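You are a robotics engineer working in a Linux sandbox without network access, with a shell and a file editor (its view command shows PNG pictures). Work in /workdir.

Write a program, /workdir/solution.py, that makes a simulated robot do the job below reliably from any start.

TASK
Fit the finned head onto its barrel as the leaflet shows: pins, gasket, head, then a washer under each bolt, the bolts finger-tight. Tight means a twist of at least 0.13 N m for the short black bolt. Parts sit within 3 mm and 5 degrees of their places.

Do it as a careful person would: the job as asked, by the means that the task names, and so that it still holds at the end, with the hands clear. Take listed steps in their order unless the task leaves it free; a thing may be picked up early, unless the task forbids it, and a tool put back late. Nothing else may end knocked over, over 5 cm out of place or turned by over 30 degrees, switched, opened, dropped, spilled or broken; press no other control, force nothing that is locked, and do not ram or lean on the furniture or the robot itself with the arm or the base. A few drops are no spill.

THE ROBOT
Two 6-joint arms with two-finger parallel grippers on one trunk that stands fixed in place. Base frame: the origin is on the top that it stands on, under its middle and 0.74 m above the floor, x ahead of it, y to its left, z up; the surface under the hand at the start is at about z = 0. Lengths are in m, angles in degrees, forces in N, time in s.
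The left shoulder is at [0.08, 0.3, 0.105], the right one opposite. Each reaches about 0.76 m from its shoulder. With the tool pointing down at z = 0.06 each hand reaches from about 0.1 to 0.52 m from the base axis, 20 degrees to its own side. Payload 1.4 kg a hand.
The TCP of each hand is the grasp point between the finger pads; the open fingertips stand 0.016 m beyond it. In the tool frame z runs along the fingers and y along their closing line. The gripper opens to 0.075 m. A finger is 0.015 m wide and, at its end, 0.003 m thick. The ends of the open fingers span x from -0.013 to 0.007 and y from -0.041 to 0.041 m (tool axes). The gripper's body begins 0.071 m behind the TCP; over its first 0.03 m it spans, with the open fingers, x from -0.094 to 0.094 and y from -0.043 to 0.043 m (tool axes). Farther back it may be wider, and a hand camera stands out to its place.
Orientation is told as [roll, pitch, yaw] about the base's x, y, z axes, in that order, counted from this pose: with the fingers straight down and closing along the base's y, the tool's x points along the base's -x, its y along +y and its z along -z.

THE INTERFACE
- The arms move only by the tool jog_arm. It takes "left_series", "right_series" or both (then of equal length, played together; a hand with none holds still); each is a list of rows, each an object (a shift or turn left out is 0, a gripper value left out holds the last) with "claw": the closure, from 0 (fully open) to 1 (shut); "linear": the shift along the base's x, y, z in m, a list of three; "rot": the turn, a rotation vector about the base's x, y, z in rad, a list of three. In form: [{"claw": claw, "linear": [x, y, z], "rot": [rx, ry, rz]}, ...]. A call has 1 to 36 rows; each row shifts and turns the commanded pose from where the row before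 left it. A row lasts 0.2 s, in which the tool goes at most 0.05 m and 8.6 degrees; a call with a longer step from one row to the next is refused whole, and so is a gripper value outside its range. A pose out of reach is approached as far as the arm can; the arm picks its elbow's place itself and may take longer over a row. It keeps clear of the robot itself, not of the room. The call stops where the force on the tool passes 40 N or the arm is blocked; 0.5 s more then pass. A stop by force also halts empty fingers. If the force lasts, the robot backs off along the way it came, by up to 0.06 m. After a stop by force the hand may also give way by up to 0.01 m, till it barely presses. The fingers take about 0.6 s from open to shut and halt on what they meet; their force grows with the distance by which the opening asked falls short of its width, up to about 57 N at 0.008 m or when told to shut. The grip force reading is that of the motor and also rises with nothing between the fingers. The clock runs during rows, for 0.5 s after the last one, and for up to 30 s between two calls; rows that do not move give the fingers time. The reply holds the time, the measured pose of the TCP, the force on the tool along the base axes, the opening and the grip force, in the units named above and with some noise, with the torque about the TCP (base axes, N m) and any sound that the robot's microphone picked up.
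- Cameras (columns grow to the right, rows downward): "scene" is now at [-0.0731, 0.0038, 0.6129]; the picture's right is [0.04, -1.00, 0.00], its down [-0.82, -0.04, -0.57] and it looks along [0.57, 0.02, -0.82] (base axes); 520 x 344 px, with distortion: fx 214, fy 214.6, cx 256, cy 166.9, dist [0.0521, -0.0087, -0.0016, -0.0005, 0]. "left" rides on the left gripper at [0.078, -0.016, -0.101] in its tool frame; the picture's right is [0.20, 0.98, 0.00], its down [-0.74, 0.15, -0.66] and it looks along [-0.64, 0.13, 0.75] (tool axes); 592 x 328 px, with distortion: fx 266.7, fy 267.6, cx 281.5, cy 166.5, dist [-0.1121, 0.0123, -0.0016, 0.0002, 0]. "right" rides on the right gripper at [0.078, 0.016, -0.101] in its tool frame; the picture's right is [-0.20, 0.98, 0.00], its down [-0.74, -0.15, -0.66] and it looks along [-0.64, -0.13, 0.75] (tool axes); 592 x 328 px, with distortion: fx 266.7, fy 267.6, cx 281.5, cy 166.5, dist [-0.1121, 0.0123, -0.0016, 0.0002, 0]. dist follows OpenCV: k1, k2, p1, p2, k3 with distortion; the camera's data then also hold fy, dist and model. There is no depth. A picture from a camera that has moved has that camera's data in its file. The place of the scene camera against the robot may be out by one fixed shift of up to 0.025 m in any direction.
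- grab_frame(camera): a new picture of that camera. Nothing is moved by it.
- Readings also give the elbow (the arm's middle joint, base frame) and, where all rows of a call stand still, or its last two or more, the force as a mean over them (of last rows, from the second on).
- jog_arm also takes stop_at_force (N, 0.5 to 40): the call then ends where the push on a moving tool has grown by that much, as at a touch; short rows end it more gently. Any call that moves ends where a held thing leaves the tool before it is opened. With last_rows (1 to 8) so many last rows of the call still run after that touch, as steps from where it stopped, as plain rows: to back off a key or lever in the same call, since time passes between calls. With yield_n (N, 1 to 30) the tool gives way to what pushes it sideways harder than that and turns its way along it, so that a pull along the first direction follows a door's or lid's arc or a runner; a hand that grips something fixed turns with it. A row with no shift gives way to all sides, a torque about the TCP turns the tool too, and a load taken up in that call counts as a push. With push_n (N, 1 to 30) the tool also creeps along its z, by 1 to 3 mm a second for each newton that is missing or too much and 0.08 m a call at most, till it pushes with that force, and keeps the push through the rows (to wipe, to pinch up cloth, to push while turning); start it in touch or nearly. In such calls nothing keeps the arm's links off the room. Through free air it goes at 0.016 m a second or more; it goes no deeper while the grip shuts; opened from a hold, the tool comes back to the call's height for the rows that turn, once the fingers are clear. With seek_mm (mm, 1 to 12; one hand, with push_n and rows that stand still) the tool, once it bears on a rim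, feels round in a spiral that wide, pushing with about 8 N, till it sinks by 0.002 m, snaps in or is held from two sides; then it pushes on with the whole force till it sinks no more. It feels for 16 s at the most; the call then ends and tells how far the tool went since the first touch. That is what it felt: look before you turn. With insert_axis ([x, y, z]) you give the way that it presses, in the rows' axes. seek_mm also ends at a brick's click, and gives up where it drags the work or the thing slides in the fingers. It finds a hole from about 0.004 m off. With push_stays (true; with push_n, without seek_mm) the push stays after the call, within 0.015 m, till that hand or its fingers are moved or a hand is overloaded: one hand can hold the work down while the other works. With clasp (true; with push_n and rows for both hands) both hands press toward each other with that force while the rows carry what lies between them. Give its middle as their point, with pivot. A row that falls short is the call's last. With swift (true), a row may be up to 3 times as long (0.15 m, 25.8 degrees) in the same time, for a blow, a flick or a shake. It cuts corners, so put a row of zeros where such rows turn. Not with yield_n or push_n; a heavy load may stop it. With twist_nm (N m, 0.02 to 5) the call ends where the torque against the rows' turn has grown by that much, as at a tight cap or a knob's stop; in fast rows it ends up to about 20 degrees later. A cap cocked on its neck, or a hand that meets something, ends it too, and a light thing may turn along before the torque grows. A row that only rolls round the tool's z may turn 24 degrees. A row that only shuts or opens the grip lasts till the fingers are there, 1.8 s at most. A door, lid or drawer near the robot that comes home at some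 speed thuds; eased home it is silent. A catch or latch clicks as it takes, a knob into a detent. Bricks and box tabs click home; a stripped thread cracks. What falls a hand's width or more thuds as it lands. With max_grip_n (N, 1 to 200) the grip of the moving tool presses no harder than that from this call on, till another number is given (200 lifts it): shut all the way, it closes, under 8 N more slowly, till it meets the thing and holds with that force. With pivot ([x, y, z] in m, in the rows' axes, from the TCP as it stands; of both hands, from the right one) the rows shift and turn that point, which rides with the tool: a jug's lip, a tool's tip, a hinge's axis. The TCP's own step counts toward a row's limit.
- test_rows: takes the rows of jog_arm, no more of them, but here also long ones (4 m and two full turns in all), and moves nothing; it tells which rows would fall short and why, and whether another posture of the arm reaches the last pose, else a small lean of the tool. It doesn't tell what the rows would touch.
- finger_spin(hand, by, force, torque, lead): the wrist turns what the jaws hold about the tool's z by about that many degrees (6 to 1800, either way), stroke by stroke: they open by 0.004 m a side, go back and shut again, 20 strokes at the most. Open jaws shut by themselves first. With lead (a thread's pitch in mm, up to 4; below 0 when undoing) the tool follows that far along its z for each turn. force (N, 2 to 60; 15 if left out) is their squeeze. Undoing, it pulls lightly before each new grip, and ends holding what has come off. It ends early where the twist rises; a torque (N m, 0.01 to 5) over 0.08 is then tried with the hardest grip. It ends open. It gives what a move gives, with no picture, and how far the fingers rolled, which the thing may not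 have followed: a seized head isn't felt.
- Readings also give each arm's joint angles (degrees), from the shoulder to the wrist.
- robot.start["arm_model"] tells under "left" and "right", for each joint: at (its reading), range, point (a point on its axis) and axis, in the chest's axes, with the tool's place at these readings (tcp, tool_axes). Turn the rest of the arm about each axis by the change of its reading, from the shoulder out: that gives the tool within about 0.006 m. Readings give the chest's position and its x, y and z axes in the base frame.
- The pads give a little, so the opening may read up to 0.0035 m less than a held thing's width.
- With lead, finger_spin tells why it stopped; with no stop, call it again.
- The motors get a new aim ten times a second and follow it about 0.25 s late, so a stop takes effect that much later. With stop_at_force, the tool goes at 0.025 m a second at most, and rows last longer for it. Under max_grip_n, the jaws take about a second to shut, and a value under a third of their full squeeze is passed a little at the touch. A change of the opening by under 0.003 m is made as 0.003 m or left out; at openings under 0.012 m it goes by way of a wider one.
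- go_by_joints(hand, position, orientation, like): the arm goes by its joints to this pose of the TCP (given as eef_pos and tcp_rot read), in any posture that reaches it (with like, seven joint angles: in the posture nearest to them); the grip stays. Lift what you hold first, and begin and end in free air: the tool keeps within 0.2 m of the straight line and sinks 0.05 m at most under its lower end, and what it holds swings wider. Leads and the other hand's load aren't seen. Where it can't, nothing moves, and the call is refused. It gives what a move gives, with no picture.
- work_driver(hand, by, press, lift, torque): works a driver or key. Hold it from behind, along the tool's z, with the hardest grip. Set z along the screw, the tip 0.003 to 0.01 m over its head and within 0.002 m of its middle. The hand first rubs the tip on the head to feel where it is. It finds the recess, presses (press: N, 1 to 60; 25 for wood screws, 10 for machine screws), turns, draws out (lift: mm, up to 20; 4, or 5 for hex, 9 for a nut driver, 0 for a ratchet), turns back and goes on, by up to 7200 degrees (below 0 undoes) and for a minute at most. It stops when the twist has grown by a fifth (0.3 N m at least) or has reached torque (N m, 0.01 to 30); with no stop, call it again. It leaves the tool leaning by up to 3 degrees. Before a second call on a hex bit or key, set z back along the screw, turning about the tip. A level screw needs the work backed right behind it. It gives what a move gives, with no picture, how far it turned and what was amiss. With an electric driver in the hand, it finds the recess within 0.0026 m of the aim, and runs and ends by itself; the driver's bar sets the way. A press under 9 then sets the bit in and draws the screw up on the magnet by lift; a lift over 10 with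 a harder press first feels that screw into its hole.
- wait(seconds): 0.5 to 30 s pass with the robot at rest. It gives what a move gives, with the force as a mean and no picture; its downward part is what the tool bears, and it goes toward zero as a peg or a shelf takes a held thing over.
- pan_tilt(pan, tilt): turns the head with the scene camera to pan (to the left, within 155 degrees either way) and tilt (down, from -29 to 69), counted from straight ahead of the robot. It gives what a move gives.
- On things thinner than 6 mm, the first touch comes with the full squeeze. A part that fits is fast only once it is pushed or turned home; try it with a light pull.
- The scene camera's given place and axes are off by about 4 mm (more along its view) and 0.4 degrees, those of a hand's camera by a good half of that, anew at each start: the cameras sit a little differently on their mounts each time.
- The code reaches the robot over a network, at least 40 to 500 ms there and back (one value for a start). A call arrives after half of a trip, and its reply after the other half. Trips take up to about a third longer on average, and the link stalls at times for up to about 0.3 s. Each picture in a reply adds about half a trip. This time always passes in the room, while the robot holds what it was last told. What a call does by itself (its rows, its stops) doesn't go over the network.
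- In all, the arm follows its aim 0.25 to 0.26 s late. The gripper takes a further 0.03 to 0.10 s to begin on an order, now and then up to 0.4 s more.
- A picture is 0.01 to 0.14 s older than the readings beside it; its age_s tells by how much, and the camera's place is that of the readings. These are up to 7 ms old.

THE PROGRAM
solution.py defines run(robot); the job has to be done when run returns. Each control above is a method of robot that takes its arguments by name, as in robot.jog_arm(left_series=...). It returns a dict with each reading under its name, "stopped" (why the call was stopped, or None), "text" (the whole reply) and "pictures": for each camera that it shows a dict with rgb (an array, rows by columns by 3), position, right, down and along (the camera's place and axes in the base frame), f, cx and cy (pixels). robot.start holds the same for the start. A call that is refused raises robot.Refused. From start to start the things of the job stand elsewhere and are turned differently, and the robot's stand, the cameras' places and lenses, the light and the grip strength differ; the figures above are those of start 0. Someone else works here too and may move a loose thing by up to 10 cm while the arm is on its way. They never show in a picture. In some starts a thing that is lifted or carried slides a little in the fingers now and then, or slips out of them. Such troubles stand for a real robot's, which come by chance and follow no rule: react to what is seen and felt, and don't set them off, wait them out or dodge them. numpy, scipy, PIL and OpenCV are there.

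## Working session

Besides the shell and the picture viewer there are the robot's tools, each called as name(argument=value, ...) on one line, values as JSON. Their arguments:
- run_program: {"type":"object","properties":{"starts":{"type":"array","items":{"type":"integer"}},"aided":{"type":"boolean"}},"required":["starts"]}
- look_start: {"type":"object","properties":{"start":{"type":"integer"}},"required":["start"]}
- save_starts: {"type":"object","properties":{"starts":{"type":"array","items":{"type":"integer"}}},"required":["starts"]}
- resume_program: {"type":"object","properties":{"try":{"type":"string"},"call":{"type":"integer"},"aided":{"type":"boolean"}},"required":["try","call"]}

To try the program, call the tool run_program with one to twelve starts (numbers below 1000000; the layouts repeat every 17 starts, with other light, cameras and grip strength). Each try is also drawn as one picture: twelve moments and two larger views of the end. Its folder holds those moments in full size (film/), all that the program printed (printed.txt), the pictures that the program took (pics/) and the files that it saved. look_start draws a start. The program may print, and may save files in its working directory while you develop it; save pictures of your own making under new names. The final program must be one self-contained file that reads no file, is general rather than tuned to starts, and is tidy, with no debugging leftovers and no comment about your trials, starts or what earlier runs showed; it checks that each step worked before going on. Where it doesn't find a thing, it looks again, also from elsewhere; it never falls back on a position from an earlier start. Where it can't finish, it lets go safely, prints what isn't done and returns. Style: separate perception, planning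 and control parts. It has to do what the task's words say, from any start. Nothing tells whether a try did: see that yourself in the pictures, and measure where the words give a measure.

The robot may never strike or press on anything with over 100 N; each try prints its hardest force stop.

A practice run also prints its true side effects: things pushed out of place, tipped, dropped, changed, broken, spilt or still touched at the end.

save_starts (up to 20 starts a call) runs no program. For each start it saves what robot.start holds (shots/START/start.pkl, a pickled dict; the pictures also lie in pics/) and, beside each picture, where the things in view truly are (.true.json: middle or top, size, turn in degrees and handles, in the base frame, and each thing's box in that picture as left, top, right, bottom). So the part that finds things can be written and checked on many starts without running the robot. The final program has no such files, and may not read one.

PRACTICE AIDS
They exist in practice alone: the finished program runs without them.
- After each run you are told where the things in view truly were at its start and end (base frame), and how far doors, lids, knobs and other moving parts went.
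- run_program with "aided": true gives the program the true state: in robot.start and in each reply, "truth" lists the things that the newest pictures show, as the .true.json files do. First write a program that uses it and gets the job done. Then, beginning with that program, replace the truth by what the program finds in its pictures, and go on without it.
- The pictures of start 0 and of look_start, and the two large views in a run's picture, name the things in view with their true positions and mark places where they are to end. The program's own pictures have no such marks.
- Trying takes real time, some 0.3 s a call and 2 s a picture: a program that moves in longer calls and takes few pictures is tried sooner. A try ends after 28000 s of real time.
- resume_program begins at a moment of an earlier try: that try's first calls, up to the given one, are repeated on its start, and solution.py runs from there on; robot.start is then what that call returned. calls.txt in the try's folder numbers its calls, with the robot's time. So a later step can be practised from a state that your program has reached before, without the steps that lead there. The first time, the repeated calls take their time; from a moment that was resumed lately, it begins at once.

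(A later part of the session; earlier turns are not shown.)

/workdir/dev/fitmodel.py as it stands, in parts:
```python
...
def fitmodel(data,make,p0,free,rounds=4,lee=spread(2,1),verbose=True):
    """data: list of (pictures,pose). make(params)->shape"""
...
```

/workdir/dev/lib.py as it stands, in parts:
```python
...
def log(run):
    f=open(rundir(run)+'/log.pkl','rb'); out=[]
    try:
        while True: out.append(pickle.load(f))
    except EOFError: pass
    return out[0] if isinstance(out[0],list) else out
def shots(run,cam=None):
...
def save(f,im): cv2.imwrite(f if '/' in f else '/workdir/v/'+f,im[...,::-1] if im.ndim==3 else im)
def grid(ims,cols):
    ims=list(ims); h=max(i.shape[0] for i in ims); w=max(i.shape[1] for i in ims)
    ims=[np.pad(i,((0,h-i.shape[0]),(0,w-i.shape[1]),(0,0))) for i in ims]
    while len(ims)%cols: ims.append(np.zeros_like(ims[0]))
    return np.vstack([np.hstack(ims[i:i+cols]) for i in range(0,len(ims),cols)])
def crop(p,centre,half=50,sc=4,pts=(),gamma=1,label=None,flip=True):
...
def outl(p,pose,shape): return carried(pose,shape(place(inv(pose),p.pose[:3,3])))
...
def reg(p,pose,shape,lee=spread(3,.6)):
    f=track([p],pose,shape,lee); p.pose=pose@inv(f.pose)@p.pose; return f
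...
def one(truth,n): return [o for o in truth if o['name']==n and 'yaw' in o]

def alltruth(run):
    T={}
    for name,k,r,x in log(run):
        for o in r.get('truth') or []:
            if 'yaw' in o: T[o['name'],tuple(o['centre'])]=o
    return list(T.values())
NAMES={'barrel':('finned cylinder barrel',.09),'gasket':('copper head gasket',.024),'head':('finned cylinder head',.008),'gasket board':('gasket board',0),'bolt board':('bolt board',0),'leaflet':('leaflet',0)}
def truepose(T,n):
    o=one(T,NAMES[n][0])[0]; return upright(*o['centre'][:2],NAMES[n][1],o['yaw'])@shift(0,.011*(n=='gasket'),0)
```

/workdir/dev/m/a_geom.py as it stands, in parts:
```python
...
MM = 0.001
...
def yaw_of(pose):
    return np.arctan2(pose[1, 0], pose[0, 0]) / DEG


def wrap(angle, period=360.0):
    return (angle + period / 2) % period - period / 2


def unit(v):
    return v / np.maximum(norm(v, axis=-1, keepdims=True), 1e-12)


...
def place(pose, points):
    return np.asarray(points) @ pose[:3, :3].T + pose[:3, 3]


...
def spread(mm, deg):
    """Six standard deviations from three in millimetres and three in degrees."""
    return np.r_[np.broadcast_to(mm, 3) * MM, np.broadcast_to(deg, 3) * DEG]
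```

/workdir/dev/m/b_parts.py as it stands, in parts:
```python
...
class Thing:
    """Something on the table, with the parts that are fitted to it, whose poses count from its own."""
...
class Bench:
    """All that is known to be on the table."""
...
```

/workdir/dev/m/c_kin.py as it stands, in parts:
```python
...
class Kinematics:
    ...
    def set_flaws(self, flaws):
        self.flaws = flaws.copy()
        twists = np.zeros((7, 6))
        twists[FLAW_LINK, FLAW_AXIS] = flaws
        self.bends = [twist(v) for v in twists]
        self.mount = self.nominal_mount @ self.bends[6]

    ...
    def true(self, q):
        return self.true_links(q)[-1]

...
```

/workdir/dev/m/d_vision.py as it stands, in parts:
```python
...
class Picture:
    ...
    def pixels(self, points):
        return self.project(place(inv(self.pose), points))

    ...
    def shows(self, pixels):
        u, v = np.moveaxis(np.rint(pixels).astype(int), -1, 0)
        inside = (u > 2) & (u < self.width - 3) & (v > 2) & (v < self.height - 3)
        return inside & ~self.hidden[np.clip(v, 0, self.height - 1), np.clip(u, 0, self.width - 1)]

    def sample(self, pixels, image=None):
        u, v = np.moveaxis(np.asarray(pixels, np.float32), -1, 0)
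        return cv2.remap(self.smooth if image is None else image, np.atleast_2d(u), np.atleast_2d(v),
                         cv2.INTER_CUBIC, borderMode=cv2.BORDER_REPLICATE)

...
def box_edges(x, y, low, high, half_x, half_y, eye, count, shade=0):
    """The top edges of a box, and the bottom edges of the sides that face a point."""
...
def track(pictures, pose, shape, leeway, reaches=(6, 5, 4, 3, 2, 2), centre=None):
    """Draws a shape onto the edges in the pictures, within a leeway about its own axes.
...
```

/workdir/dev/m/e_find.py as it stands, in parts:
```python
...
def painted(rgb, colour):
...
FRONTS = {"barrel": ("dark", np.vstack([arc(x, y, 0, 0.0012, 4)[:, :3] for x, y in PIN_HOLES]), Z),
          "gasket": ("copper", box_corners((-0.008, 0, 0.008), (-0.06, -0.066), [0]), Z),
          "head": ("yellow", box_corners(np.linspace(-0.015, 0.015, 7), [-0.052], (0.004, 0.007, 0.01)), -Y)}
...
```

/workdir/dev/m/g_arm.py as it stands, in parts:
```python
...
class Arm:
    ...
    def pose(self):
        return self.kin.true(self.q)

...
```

run_program(starts=[21,32,33,30,29,24,27,25], aided=true)

```text
start 21: the program ran to its end; ended at 109 s after 51 calls; force stops 0; side effects: none; picture: runs/025_start21/film.png
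truly, at the start (base frame, m): finned cylinder barrel middle [0.34, 0.033, 0.045], turned -178.0 degrees; locating pin middle [0.385, 0.194, 0.013], turned -76.0 degrees; locating pin middle [0.391, 0.311, 0.02], turned -80.0 degrees; copper head gasket middle [0.296, 0.286, 0.023], turned -76.0 degrees; finned cylinder head middle [0.264, -0.157, 0.036], turned 32.0 degrees; thick washer middle [0.26, -0.277, 0.018], turned -91.0 degrees; thick washer middle [0.259, -0.327, 0.018], turned -91.0 degrees; thick washer middle [0.32, -0.278, 0.018], turned -91.0 degrees; thick washer middle [0.319, -0.328, 0.018], turned -91.0 degrees; short black bolt middle [0.392, -0.148, 0.037], turned -91.0 degrees; short black bolt middle [0.365, -0.323, 0.016], turned 105.0 degrees; short black bolt middle [0.286, -0.388, 0.008], turned -32.0 degrees; short black bolt middle [0.363, -0.241, 0.016], turned 80.0 degrees; bolt board middle [0.316, -0.222, 0.019], turned -91.0 degrees; gasket board middle [0.304, 0.252, 0.011], turned -76.0 degrees; leaflet middle [0.569, -0.024, 0.133], turned -94.0 degrees
truly, at the end (base frame, m): finned cylinder barrel middle [0.34, 0.033, 0.045], turned -178.0 degrees; locating pin middle [0.385, 0.194, 0.013], turned -76.0 degrees; copper head gasket middle [0.296, 0.286, 0.023], turned -76.0 degrees; finned cylinder head middle [0.264, -0.157, 0.036], turned 32.0 degrees; thick washer middle [0.26, -0.277, 0.018], turned -91.0 degrees; thick washer middle [0.259, -0.327, 0.018], turned -91.0 degrees; thick washer middle [0.32, -0.278, 0.018], turned -91.0 degrees; thick washer middle [0.319, -0.328, 0.018], turned -91.0 degrees; short black bolt middle [0.392, -0.148, 0.037], turned -91.0 degrees; short black bolt middle [0.365, -0.323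, 0.016], turned 105.0 degrees; short black bolt middle [0.286, -0.388, 0.008], turned -32.0 degrees; short black bolt middle [0.363, -0.241, 0.016], turned 80.0 degrees; gasket board middle [0.304, 0.252, 0.011], turned -76.0 degrees; bolt board middle [0.316, -0.222, 0.019], turned -91.0 degrees; white wiping cloth middle [0.254, -0.673, 0.018], its own corners [[0.295, -0.757, 0.001], [0.218, -0.72, 0.001], [0.207, -0.673, 0.001], [0.29, -0.543, 0.001]], 30% lying open

start 32: the program ran to its end; ended at 108 s after 51 calls; force stops 0; side effects: none; picture: runs/025_start32/film.png
truly, at the start (base frame, m): finned cylinder barrel middle [0.333, -0.034, 0.045], turned -74.0 degrees; copper head gasket middle [0.305, 0.237, 0.023], turned -87.0 degrees; finned cylinder head middle [0.231, -0.237, 0.036], turned -54.0 degrees; thick washer middle [0.263, -0.347, 0.018], turned -90.0 degrees; thick washer middle [0.323, -0.347, 0.018], turned -90.0 degrees; thick washer middle [0.323, -0.397, 0.018], turned -90.0 degrees; short black bolt middle [0.393, -0.216, 0.037], turned -90.0 degrees; short black bolt middle [0.347, -0.213, 0.016], turned -99.0 degrees; short black bolt middle [0.341, -0.294, 0.016], turned -176.0 degrees; short black bolt middle [0.328, -0.249, 0.016], turned 104.0 degrees; bolt board middle [0.318, -0.291, 0.019], turned -90.0 degrees; gasket board middle [0.306, 0.202, 0.011], turned -87.0 degrees; leaflet middle [0.568, -0.066, 0.133], turned -92.0 degrees
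truly, at the end (base frame, m): finned cylinder barrel middle [0.333, -0.034, 0.045], turned -74.0 degrees; locating pin middle [0.309, 0.157, 0.02], turned 109.0 degrees; locating pin middle [0.249, 0.13, 0.02], turned -28.0 degrees; copper head gasket middle [0.305, 0.237, 0.023], turned -87.0 degrees; finned cylinder head middle [0.231, -0.237, 0.036], turned -54.0 degrees; thick washer middle [0.263, -0.347, 0.018], turned -90.0 degrees; thick washer middle [0.263, -0.397, 0.018], turned -90.0 degrees; thick washer middle [0.323, -0.347, 0.018], turned -90.0 degrees; thick washer middle [0.323, -0.397, 0.018], turned -90.0 degrees; short black bolt middle [0.393, -0.216, 0.037], turned -90.0 degrees; short black bolt middle [0.347, -0.213, 0.016], turned -99.0 degrees; short black bolt middle [0.341, -0.294, 0.016], turned -176.0 degrees; short black bolt middle [0.328, -0.249, 0.016], turned 104.0 degrees; bolt board middle [0.318, -0.291, 0.019], turned -90.0 degrees; gasket board middle [0.306, 0.202, 0.011], turned -87.0 degrees; white wiping cloth middle [0.254, -0.723, 0.018], its own corners [[0.295, -0.807, 0.001], [0.218, -0.77, 0.001], [0.207, -0.723, 0.001], [0.29, -0.593, 0.001]], 30% lying open

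start 33: the program ran to its end; ended at 119 s after 51 calls; force stops 0; side effects: none; picture: runs/025_start33/film.png
truly, at the start (base frame, m): finned cylinder barrel middle [0.325, 0.096, 0.045], turned 88.0 degrees; locating pin middle [0.373, 0.444, 0.012], turned -118.0 degrees; copper head gasket middle [0.369, 0.339, 0.023], turned -90.0 degrees; finned cylinder head middle [0.293, -0.094, 0.036], turned -38.0 degrees; thick washer middle [0.311, -0.239, 0.018], turned -93.0 degrees; thick washer middle [0.308, -0.289, 0.018], turned -93.0 degrees; thick washer middle [0.371, -0.242, 0.018], turned -93.0 degrees; thick washer middle [0.368, -0.292, 0.018], turned -93.0 degrees; short black bolt middle [0.447, -0.115, 0.037], turned -93.0 degrees; short black bolt middle [0.345, -0.344, 0.008], turned -104.0 degrees; short black bolt middle [0.442, -0.215, 0.037], turned -93.0 degrees; short black bolt middle [0.427, -0.307, 0.016], turned -34.0 degrees; gasket board middle [0.368, 0.304, 0.011], turned -90.0 degrees; bolt board middle [0.369, -0.186, 0.019], turned -93.0 degrees; leaflet middle [0.613, 0.057, 0.133], turned -92.0 degrees; white wiping cloth middle [0.304, -0.623, 0.018], its own corners [[0.345, -0.707, 0.001], [0.268, -0.67, 0.001], [0.257, -0.623, 0.001], [0.34, -0.493, 0.001]], 30% lying open
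truly, at the end (base frame, m): finned cylinder barrel middle [0.325, 0.096, 0.045], turned 88.0 degrees; locating pin middle [0.373, 0.444, 0.012], turned -118.0 degrees; locating pin middle [0.3, 0.25, 0.02], turned 89.0 degrees; copper head gasket middle [0.369, 0.339, 0.023], turned -90.0 degrees; finned cylinder head middle [0.293, -0.094, 0.036], turned -38.0 degrees; thick washer middle [0.311, -0.239, 0.018], turned -93.0 degrees; thick washer middle [0.308, -0.289, 0.018], turned -93.0 degrees; thick washer middle [0.371, -0.242, 0.018], turned -93.0 degrees; thick washer middle [0.368, -0.292, 0.018], turned -93.0 degrees; short black bolt middle [0.447, -0.115, 0.037], turned -93.0 degrees; short black bolt middle [0.345, -0.344, 0.008], turned -104.0 degrees; short black bolt middle [0.442, -0.215, 0.037], turned -93.0 degrees; short black bolt middle [0.427, -0.307, 0.016], turned -34.0 degrees; gasket board middle [0.368, 0.304, 0.011], turned -90.0 degrees; white wiping cloth middle [0.304, -0.623, 0.018], its own corners [[0.345, -0.707, 0.001], [0.268, -0.67, 0.001], [0.257, -0.623, 0.001], [0.34, -0.493, 0.001]], 30% lying open; bolt board middle [0.369, -0.186, 0.019], turned -93.0 degrees

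start 30: the program ran to its end; ended at 128 s after 51 calls; force stops 0; side effects: none; picture: runs/025_start30/film.png
truly, at the start (base frame, m): finned cylinder barrel middle [0.318, 0.015, 0.045], turned 3.0 degrees; locating pin middle [0.298, 0.217, 0.02], turned 74.0 degrees; locating pin middle [0.445, 0.209, 0.02], turned 65.0 degrees; copper head gasket middle [0.365, 0.309, 0.023], turned -82.0 degrees; finned cylinder head middle [0.274, -0.164, 0.036], turned -133.0 degrees; thick washer middle [0.313, -0.297, 0.018], turned -90.0 degrees; thick washer middle [0.313, -0.347, 0.018], turned -90.0 degrees; thick washer middle [0.373, -0.297, 0.018], turned -90.0 degrees; thick washer middle [0.373, -0.347, 0.018], turned -90.0 degrees; short black bolt middle [0.422, -0.131, 0.016], turned -86.0 degrees; short black bolt middle [0.391, -0.217, 0.016], turned 145.0 degrees; short black bolt middle [0.466, -0.132, 0.014], turned 7.0 degrees; short black bolt middle [0.423, -0.33, 0.016], turned 43.0 degrees; gasket board middle [0.369, 0.275, 0.011], turned -82.0 degrees; bolt board middle [0.368, -0.241, 0.019], turned -90.0 degrees; leaflet middle [0.617, 0.036, 0.133], turned -90.0 degrees
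truly, at the end (base frame, m): finned cylinder barrel middle [0.318, 0.015, 0.045], turned 3.0 degrees; locating pin middle [0.298, 0.217, 0.02], turned 74.0 degrees; locating pin middle [0.445, 0.209, 0.02], turned 65.0 degrees; copper head gasket middle [0.365, 0.309, 0.023], turned -82.0 degrees; finned cylinder head middle [0.274, -0.164, 0.036], turned -133.0 degrees; thick washer middle [0.313, -0.297, 0.018], turned -90.0 degrees; thick washer middle [0.313, -0.347, 0.018], turned -90.0 degrees; thick washer middle [0.373, -0.297, 0.018], turned -90.0 degrees; thick washer middle [0.373, -0.347, 0.018], turned -90.0 degrees; short black bolt middle [0.422, -0.131, 0.016], turned -86.0 degrees; short black bolt middle [0.391, -0.217, 0.016], turned 145.0 degrees; short black bolt middle [0.466, -0.132, 0.014], turned 7.0 degrees; short black bolt middle [0.423, -0.33, 0.016], turned 43.0 degrees; gasket board middle [0.369, 0.275, 0.011], turned -82.0 degrees; bolt board middle [0.368, -0.241, 0.019], turned -90.0 degrees; white wiping cloth middle [0.304, -0.673, 0.018], its own corners [[0.345, -0.757, 0.001], [0.268, -0.72, 0.001], [0.257, -0.673, 0.001], [0.34, -0.543, 0.001]], 30% lying open

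start 29: the program ran to its end; ended at 105 s after 51 calls; force stops 0; side effects: none; picture: runs/025_start29/film.png
truly, at the start (base frame, m): finned cylinder barrel middle [0.358, 0.036, 0.045], turned -83.0 degrees; locating pin middle [0.272, 0.261, 0.02], turned 72.0 degrees; locating pin middle [0.449, 0.263, 0.02], turned -91.0 degrees; copper head gasket middle [0.367, 0.292, 0.023], turned -88.0 degrees; finned cylinder head middle [0.301, -0.145, 0.036], turned -100.0 degrees; thick washer middle [0.313, -0.297, 0.018], turned -90.0 degrees; thick washer middle [0.313, -0.347, 0.018], turned -90.0 degrees; thick washer middle [0.373, -0.297, 0.018], turned -90.0 degrees; thick washer middle [0.373, -0.347, 0.018], turned -90.0 degrees; short black bolt middle [0.41, -0.2, 0.016], turned -56.0 degrees; short black bolt middle [0.447, -0.458, 0.008], turned 153.0 degrees; short black bolt middle [0.323, -0.243, 0.016], turned 154.0 degrees; short black bolt middle [0.35, -0.385, 0.012], turned -97.0 degrees; gasket board middle [0.367, 0.257, 0.011], turned -88.0 degrees; bolt board middle [0.368, -0.241, 0.019], turned -90.0 degrees; leaflet middle [0.597, 0.001, 0.133], turned -91.0 degrees
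truly, at the end (base frame, m): finned cylinder barrel middle [0.358, 0.036, 0.045], turned -83.0 degrees; locating pin middle [0.272, 0.261, 0.02], turned 72.0 degrees; copper head gasket middle [0.367, 0.292, 0.023], turned -88.0 degrees; finned cylinder head middle [0.301, -0.145, 0.036], turned -100.0 degrees; thick washer middle [0.313, -0.297, 0.018], turned -90.0 degrees; thick washer middle [0.313, -0.347, 0.018], turned -90.0 degrees; thick washer middle [0.373, -0.297, 0.018], turned -90.0 degrees; thick washer middle [0.373, -0.347, 0.018], turned -90.0 degrees; short black bolt middle [0.41, -0.2, 0.016], turned -56.0 degrees; short black bolt middle [0.447, -0.458, 0.008], turned 153.0 degrees; short black bolt middle [0.323, -0.243, 0.016], turned 154.0 degrees; short black bolt middle [0.35, -0.385, 0.012], turned -97.0 degrees; gasket board middle [0.367, 0.257, 0.011], turned -88.0 degrees; bolt board middle [0.368, -0.241, 0.019], turned -90.0 degrees; white wiping cloth middle [0.304, -0.673, 0.018], its own corners [[0.345, -0.757, 0.001], [0.268, -0.72, 0.001], [0.257, -0.673, 0.001], [0.34, -0.543, 0.001]], 30% lying open; orange wiping cloth middle [0.065, -0.646, 0.015], its own corners [[0.021, -0.767, 0.01], [0.059, -0.689, 0.001], [0.13, -0.543, 0.001], [0.16, -0.665, 0.001]], 32% lying open

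start 24: the program ran to its end; ended at 120 s after 51 calls; force stops 0; side effects: none; picture: runs/025_start24/film.png
truly, at the start (base frame, m): finned cylinder barrel middle [0.277, 0.073, 0.045], turned 18.0 degrees; locating pin middle [0.185, 0.234, 0.02], turned 34.0 degrees; locating pin middle [0.328, 0.415, 0.012], turned -12.0 degrees; copper head gasket middle [0.269, 0.339, 0.023], turned -90.0 degrees; finned cylinder head middle [0.187, -0.126, 0.036], turned 117.0 degrees; thick washer middle [0.213, -0.247, 0.018], turned -90.0 degrees; thick washer middle [0.213, -0.297, 0.018], turned -90.0 degrees; thick washer middle [0.273, -0.247, 0.018], turned -90.0 degrees; thick washer middle [0.273, -0.297, 0.018], turned -90.0 degrees; short black bolt middle [0.308, -0.094, 0.016], turned 76.0 degrees; short black bolt middle [0.404, -0.102, 0.008], turned 161.0 degrees; short black bolt middle [0.343, -0.216, 0.037], turned -90.0 degrees; short black bolt middle [0.264, -0.346, 0.008], turned -44.0 degrees; gasket board middle [0.268, 0.304, 0.011], turned -90.0 degrees; bolt board middle [0.268, -0.191, 0.019], turned -90.0 degrees; leaflet middle [0.521, 0.027, 0.133], turned -87.0 degrees
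truly, at the end (base frame, m): finned cylinder barrel middle [0.277, 0.073, 0.045], turned 18.0 degrees; locating pin middle [0.185, 0.234, 0.02], turned 34.0 degrees; locating pin middle [0.328, 0.415, 0.012], turned -12.0 degrees; copper head gasket middle [0.269, 0.339, 0.023], turned -90.0 degrees; finned cylinder head middle [0.187, -0.126, 0.036], turned 117.0 degrees; thick washer middle [0.213, -0.247, 0.018], turned -90.0 degrees; thick washer middle [0.213, -0.297, 0.018], turned -90.0 degrees; thick washer middle [0.273, -0.247, 0.018], turned -90.0 degrees; thick washer middle [0.273, -0.297, 0.018], turned -90.0 degrees; short black bolt middle [0.308, -0.094, 0.016], turned 76.0 degrees; short black bolt middle [0.404, -0.102, 0.008], turned 161.0 degrees; short black bolt middle [0.343, -0.216, 0.037], turned -90.0 degrees; short black bolt middle [0.264, -0.346, 0.008], turned -44.0 degrees; gasket board middle [0.268, 0.304, 0.011], turned -90.0 degrees; bolt board middle [0.268, -0.191, 0.019], turned -90.0 degrees; white wiping cloth middle [0.204, -0.623, 0.018], its own corners [[0.245, -0.707, 0.001], [0.168, -0.67, 0.001], [0.157, -0.623, 0.001], [0.24, -0.493, 0.001]], 30% lying open

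start 27: the program ran to its end; ended at 121 s after 51 calls; force stops 0; side effects: none; picture: runs/025_start27/film.png
truly, at the start (base frame, m): finned cylinder barrel middle [0.308, 0.069, 0.045], turned -90.0 degrees; locating pin middle [0.269, 0.257, 0.02], turned 30.0 degrees; locating pin middle [0.253, 0.279, 0.02], turned -128.0 degrees; copper head gasket middle [0.317, 0.382, 0.023], turned -80.0 degrees; finned cylinder head middle [0.231, -0.118, 0.036], turned -66.0 degrees; thick washer middle [0.263, -0.244, 0.018], turned -88.0 degrees; thick washer middle [0.264, -0.294, 0.018], turned -88.0 degrees; thick washer middle [0.322, -0.242, 0.018], turned -88.0 degrees; thick washer middle [0.324, -0.292, 0.018], turned -88.0 degrees; short black bolt middle [0.387, -0.32, 0.013], turned -144.0 degrees; short black bolt middle [0.39, -0.159, 0.037], turned -88.0 degrees; short black bolt middle [0.33, -0.141, 0.016], turned 160.0 degrees; short black bolt middle [0.28, -0.347, 0.008], turned -68.0 degrees; gasket board middle [0.322, 0.348, 0.011], turned -80.0 degrees; bolt board middle [0.316, -0.187, 0.019], turned -88.0 degrees; leaflet middle [0.542, -0.002, 0.133], turned -89.0 degrees
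truly, at the end (base frame, m): finned cylinder barrel middle [0.308, 0.069, 0.045], turned -90.0 degrees; locating pin middle [0.269, 0.257, 0.02], turned 30.0 degrees; locating pin middle [0.253, 0.279, 0.02], turned -128.0 degrees; copper head gasket middle [0.317, 0.382, 0.023], turned -80.0 degrees; finned cylinder head middle [0.231, -0.118, 0.036], turned -66.0 degrees; thick washer middle [0.263, -0.244, 0.018], turned -88.0 degrees; thick washer middle [0.264, -0.294, 0.018], turned -88.0 degrees; thick washer middle [0.322, -0.242, 0.018], turned -88.0 degrees; thick washer middle [0.324, -0.292, 0.018], turned -88.0 degrees; short black bolt middle [0.387, -0.32, 0.013], turned -144.0 degrees; short black bolt middle [0.39, -0.159, 0.037], turned -88.0 degrees; short black bolt middle [0.33, -0.141, 0.016], turned 160.0 degrees; short black bolt middle [0.28, -0.347, 0.008], turned -68.0 degrees; gasket board middle [0.322, 0.348, 0.011], turned -80.0 degrees; white wiping cloth middle [0.254, -0.623, 0.018], its own corners [[0.295, -0.707, 0.001], [0.218, -0.67, 0.001], [0.207, -0.623, 0.001], [0.29, -0.493, 0.001]], 30% lying open; bolt board middle [0.316, -0.187, 0.019], turned -88.0 degrees

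start 25: the program ran to its end; ended at 124 s after 51 calls; force stops 0; side effects: none; picture: runs/025_start25/film.png
truly, at the start (base frame, m): finned cylinder barrel middle [0.243, 0.057, 0.045], turned 97.0 degrees; locating pin middle [0.177, 0.336, 0.02], turned 102.0 degrees; locating pin middle [0.35, 0.293, 0.02], turned 136.0 degrees; copper head gasket middle [0.272, 0.341, 0.023], turned -95.0 degrees; finned cylinder head middle [0.223, -0.151, 0.036], turned -162.0 degrees; thick washer middle [0.213, -0.247, 0.018], turned -90.0 degrees; thick washer middle [0.213, -0.297, 0.018], turned -90.0 degrees; thick washer middle [0.273, -0.247, 0.018], turned -90.0 degrees; thick washer middle [0.273, -0.297, 0.018], turned -90.0 degrees; short black bolt middle [0.343, -0.116, 0.037], turned -90.0 degrees; short black bolt middle [0.343, -0.166, 0.037], turned -90.0 degrees; short black bolt middle [0.249, -0.343, 0.013], turned -104.0 degrees; short black bolt middle [0.341, -0.31, 0.016], turned -179.0 degrees; gasket board middle [0.268, 0.306, 0.011], turned -95.0 degrees; bolt board middle [0.268, -0.191, 0.019], turned -90.0 degrees; leaflet middle [0.533, 0.106, 0.133], turned -91.0 degrees
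truly, at the end (base frame, m): finned cylinder barrel middle [0.243, 0.057, 0.045], turned 97.0 degrees; locating pin middle [0.177, 0.336, 0.02], turned 102.0 degrees; locating pin middle [0.35, 0.293, 0.02], turned 136.0 degrees; copper head gasket middle [0.272, 0.341, 0.023], turned -95.0 degrees; finned cylinder head middle [0.223, -0.151, 0.036], turned -162.0 degrees; thick washer middle [0.213, -0.247, 0.018], turned -90.0 degrees; thick washer middle [0.213, -0.297, 0.018], turned -90.0 degrees; thick washer middle [0.273, -0.247, 0.018], turned -90.0 degrees; thick washer middle [0.273, -0.297, 0.018], turned -90.0 degrees; short black bolt middle [0.343, -0.116, 0.037], turned -90.0 degrees; short black bolt middle [0.343, -0.166, 0.037], turned -90.0 degrees; short black bolt middle [0.249, -0.343, 0.013], turned -104.0 degrees; short black bolt middle [0.341, -0.31, 0.016], turned -179.0 degrees; gasket board middle [0.268, 0.306, 0.011], turned -95.0 degrees; white wiping cloth middle [0.204, -0.623, 0.018], its own corners [[0.245, -0.707, 0.001], [0.168, -0.67, 0.001], [0.157, -0.623, 0.001], [0.24, -0.493, 0.001]], 30% lying open; bolt board middle [0.268, -0.191, 0.019], turned -90.0 degrees
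```

```bash
cd /workdir/runs; for d in 025*; do echo $d $(tail -1 $d/out.txt) $(grep -c 'score 0.[0-5]' $d/out.txt); grep -A12 Trace $d/out.txt | tail -3; done
```

```text
025_start21 [51 109s c7] end; real 125 s 0
025_start24 [51 120s c7] end; real 149 s 0
025_start25 [51 124s c6] end; real 111 s 0
025_start27 [51 120s c7] end; real 107 s 0
025_start29 [51 105s c6] end; real 122 s 0
025_start30 [51 128s c7] end; real 125 s 0
025_start32 [51 108s c7] end; real 101 s 0
025_start33 [51 119s c7] end; real 138 s 0
```

```bash
cd /workdir/dev; cat >> lib.py <<'E'
SURV=['024_start20']+['025_start%d'%s for s in (21,32,33,30,29,24,27,25)]
def truebench(T):
    b=Bench(); b.things=[Thing(n,truepose(T,n)) for n in NAMES if one(T,NAMES[n][0])]; return b
def survey(run):
    """hand pictures with final calibration; bench as believed; truth"""
    L=log(run); x=L[-1][3]; T=alltruth(run); b=Bench(); b.things=[Thing(n,P) for n,P,_ in x['things']]; out=[]
    for p in shots(run):
        if p.cam!='scene' and p.n>12:
            p.kin.set_flaws(x[p.cam][1]); p.pose=p.kin.true(p.q)@p.kin.mount; out.append(p)
    return out,b,T
E
cat > l6.py <<'E'
exec(open('fitmodel.py').read())
D={'gasket board':[],'bolt board':[]}
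for run in SURV:
    P,b,T=survey(run); tb=truebench(T); W=truepose(T,'barrel')@inv(b['barrel'].pose)
    print(run,' | '.join('%s %.1f'%(((W@b[n].pose-truepose(T,n))[:3,3]*1e3).round(1),wrap(yaw_of(W@b[n].pose)-yaw_of(truepose(T,n)))) for n in list(NAMES)[1:5]),'%.1f'%yaw_of(W))
    for p in P:
        p.pose=W@p.pose; n,bn=(('gasket','gasket board'),('head','bolt board'))[p.cam=='right']
        f=track([p],tb[n].pose,tb.shape(tb[n]),spread(4,1))
        if f.score>.8 and f.shown>.6:
            p.pose=tb[n].pose@inv(f.pose)@p.pose; f=track([p],tb[bn].pose,tb.shape(tb[bn]),spread(2,.7))
            if f.shown>.55: D[bn].append(([p],tb[bn].pose))
def mk(p,full=False):
    q={k:v*MM for k,v in p.items()}
    def shape(eye):
        o=np.vstack([box_edges(0,0,q['z0'],q['z1'],q['hx'],q['hy'],eye,120.3),box_edges(q['rx'],q['ry'],q['rz0'],q['rz1'],q['rhx'],q['rhy'],eye,60.3,-1)])
        return (o,np.ones(len(o),bool)) if full else o
    return shape
ims=[]
for bn,p0 in (('gasket board',dict(z0=0,z1=8,hx=105,hy=105,rx=70,ry=0,rz0=8,rz1=20,rhx=14,rhy=45)),('bolt board',dict(z0=0,z1=8,hx=135,hy=105,rx=0,ry=75,rz0=8,rz1=38,rhx=100,rhy=14))):
    d=D[bn][:30]; print(len(d))
    try: q=fitmodel(d,mk,p0,list(p0),5,spread(.7,.3),False); print({k:round(float(v),1) for k,v in q.items()})
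    except Exception as e: print(e); q=p0
    for (p,),P in d[:6:3]: ims.append(crop(p,P[:3,3],(170,130),2.5,[outl(p,P,mk(p0))]))
save('a.png',grid(ims,2))
E
rm -f ../v/a.png; python3 l6.py
```

```text
024_start20 [ 0.6  0.8 -0.4] -0.5 | [-1.3 -0.1 -0.6] -0.3 | [-0.6  1.  -0.8] -0.7 | [-0.8 -0.1 -1. ] -0.5 -0.2
025_start21 [-0.7  1.1  0.3] 0.6 | [-0.1  0.5 -0.3] 0.1 | [ 1.5  6.6 -1.8] 0.4 | [ 0.2  1.2 -0.4] 0.2 -0.0
025_start32 [-2.1  0.4  0.4] 0.7 | [ 1.4 -1.2 -0.1] 0.7 | [-2.6  0.1 -0.5] 0.5 | [ 2.2 -0.8 -0.2] 0.3 0.4
025_start33 [-1.   0.9  0.3] 0.1 | [ 0.6 -0.1 -0.1] 0.1 | [-1.7  1.  -0.5] -0.1 | [ 1.4  0.8 -0.1] 0.6 0.1
025_start30 [-1.2  1.9  0.3] 0.1 | [ 0.5 -0.9 -0.4] 0.6 | [-1.8  0.7 -1. ] -0.3 | [ 1.4 -0.4 -0.3] 0.2 0.4
025_start29 [1.8 0.5 0.1] -0.4 | [-1.8  0.2 -0.2] -0.5 | [ 1.1  0.6 -1. ] -0.7 | [-1.8 -0.1 -0.4] -0.4 -0.4
025_start24 [ 0.7 -0.4  0.7] -0.0 | [-0.9 -0.9 -0.5] -179.7 | [ 0.9 -1.3 -1.8] -0.2 | [-0.5 -1.4 -0.3] -0.0 0.5
025_start27 [-0.2  2.7  0.4] 0.4 | [ 0.6 -0.5 -0. ] -179.8 | [-0.7  2.2 -0.9] -0.0 | [-2.8 11.2  0.4] -0.3 0.5
025_start25 [-1.1  1.5  0.2] -0.2 | [ 0.   0.  -0.1] -0.1 | [-2.3  2.1 -0.4] -0.4 | [ 0.4  0.3 -0.2] -0.0 -0.1
30
{'z0': 1.1, 'z1': 8.0, 'hx': 104.7, 'hy': 104.7, 'rx': 69.9, 'ry': -2.5, 'rz0': 9.0, 'rz1': 18.2, 'rhx': 14.1, 'rhy': 44.9}
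14
{'z0': 0.8, 'z1': 7.8, 'hx': 134.8, 'hy': 104.9, 'rx': -0.1, 'ry': 74.9, 'rz0': 8.8, 'rz1': 38.3, 'rhx': 100.3, 'rhy': 14.0}
```

View /workdir/v/a.png

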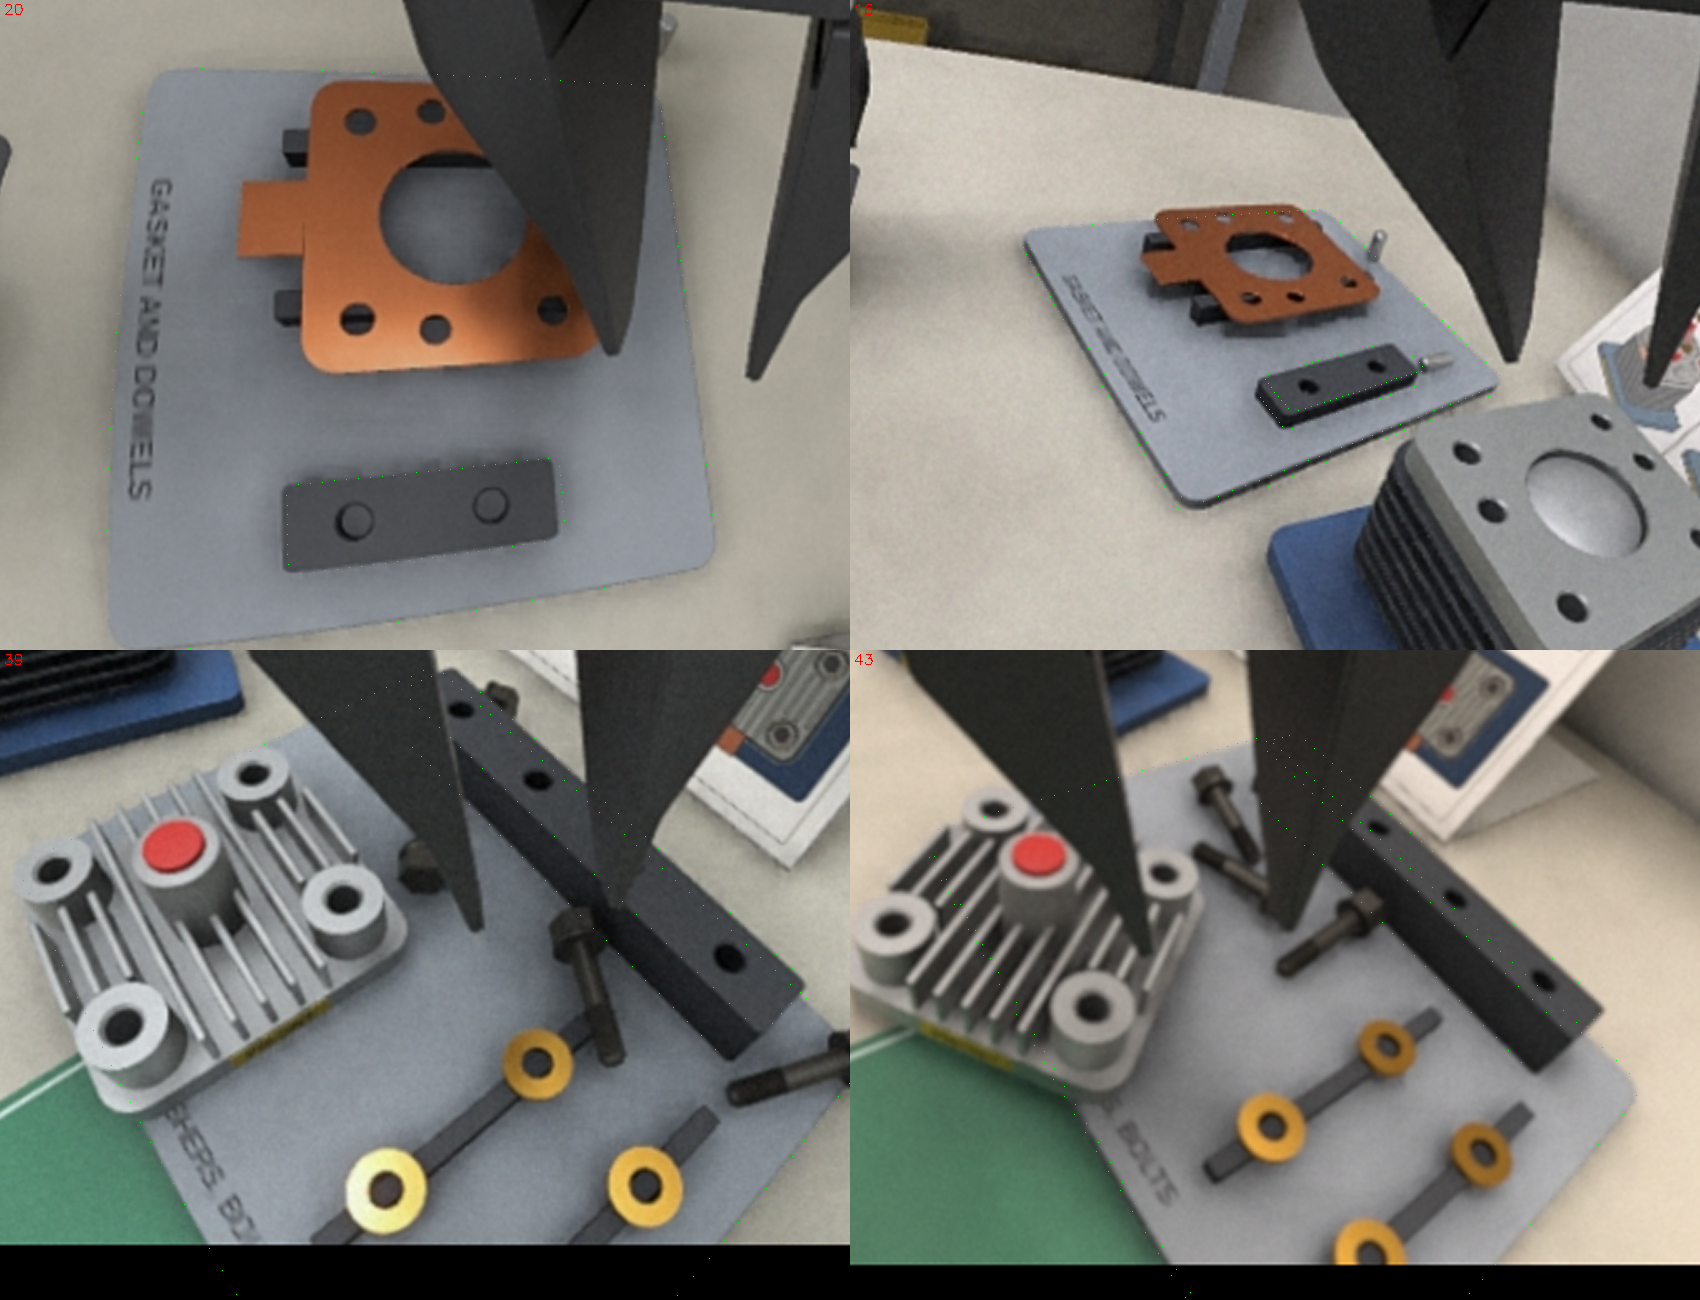

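```bash
cd /workdir/dev; grep -A1 'head score' ../runs/025_start2[47]/out.txt | grep front | cut -c9- | tr '\n' ' '; echo; grep 'bolt board' ../runs/025_start27/out.txt;  grep 'gasket board' ../runs/025_start21/out.txt
cat > l7.py <<'E'
exec(open('lib.py').read())
ims=[]
for run in SURV:
    P,b,T=survey(run); tb=truebench(T); W=truepose(T,'barrel')@inv(b['barrel'].pose); H=tb['head']; C=[]
    for p in P:
        p.pose=W@p.pose
        if p.cam=='right' and reg(p,H.pose,head_outline,spread(4,1)).score>.75:
            c=place(H.pose,(0,-.052,.007)); f=unit(p.pose[:3,3]-c)@-H.pose[:3,1]
            if p.shows(p.pixels(c)): C.append((f,p))
    C.sort(key=lambda c:-c[0]); print(run,[round(c[0],2) for c in C])
    for f,p in C[:2]:
        sp=place(H.pose,FRONTS['head'][1]); rgb=p.sample(p.pixels(sp))[0]
        if f>.1: print('    ',rgb.mean(0),painted(rgb,'yellow').mean()); ims.append(crop(p,sp.mean(0),(40,30),4,[sp],label=run[-2:]+' %.2f'%f))
save('a.png',grid(ims[:10],5))
E
rm -f ../v/a.png; python3 l7.py
```

```text
025_start24/out.txt-[16 25s c3]    front -0.14 025_start24/out.txt-[39 88s c5]    front 0.14 025_start24/out.txt-[41 92s c6]    front 0.14 025_start24/out.txt-[45 105s c6]    front 0.14 025_start24/out.txt-[47 108s c6]    front 0.14 025_start24/out.txt-[49 114s c7]    front 0.14 025_start27/out.txt-[39 88s c6]    front 0.00 025_start27/out.txt-[45 105s c6]    front 0.00 025_start27/out.txt-[47 111s c7]    front 0.00 
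[39 88s c6] bolt board score 0.82 shown 0.57 [ 1.04 -2.62 -3.12  0.07  0.55 -0.02]
[41 95s c6] bolt board score 0.97 shown 0.54 [ 0.4  -0.69  1.31  0.16  0.51  0.35]
[43 99s c6] bolt board score 0.76 shown 0.77 [ 0.96 -0.45  0.19  1.34  0.01 -0.13]
[45 105s c6] bolt board score 0.88 shown 0.61 [ 0.02 -1.34 -1.05  0.64  0.23 -0.06]
[49 115s c7] bolt board score 0.79 shown 0.71 [-17.02  -6.94  25.34  -0.52   1.74   0.27]
[20 36s c4] gasket board score 0.79 shown 0.69 [-3.78  0.73 -2.11  0.56 -0.26 -0.13]
[22 40s c4] gasket board score 0.87 shown 0.73 [-1.7  -2.12 -0.38  1.38 -0.54 -0.19]
[24 46s c4] gasket board score 0.78 shown 0.68 [  6.97  -3.78 -13.74  -0.12  -3.29   0.53]
[26 50s c4] gasket board score 0.80 shown 0.49 [ 0.16  2.2  -0.74 -1.84 -1.44 -0.85]
[30 59s c5] gasket board score 0.90 shown 0.81 [-1.69 -2.02  0.98  1.51  0.86 -0.49]
[35 72s c5] gasket board score 0.74 shown 0.90 [-7.62  4.4  -6.39  0.44 -0.48  0.21]
024_start20 [np.float64(0.82), np.float64(0.64), np.float64(0.41), np.float64(0.39)]
     [69.14 65.12 36.2 ] 0.6666666666666666
     [90.3  84.44 48.23] 0.8095238095238095
025_start21 [np.float64(0.13), np.float64(-0.24), np.float64(-0.41), np.float64(-0.67)]
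     [93.4  89.93 81.95] 0.0
025_start32 [np.float64(0.39), np.float64(0.14), np.float64(-0.08), np.float64(-0.48)]
     [88.15 85.03 40.67] 1.0
     [104.37 104.97  74.99] 0.0
025_start33 [np.float64(0.57), np.float64(0.5), np.float64(-0.4)]
     [98.74 97.17 55.97] 0.7619047619047619
     [98.32 96.82 54.29] 0.6666666666666666
025_start30 [np.float64(-0.71)]
025_start29 [np.float64(0.46), np.float64(0.17), np.float64(-0.05), np.float64(-0.36)]
     [121.45 112.21  53.78] 1.0
     [144.9  140.91 106.48] 0.0
025_start24 [np.float64(0.04), np.float64(-0.14), np.float64(-0.27), np.float64(-0.4)]
025_start27 [np.float64(0.14), np.float64(-0.08), np.float64(-0.14)]
     [153.15 144.42 108.33] 0.0
025_start25 [np.float64(0.1), np.float64(-0.38), np.float64(-0.69)]
     [119.35 116.65  98.6 ] 0.0
```

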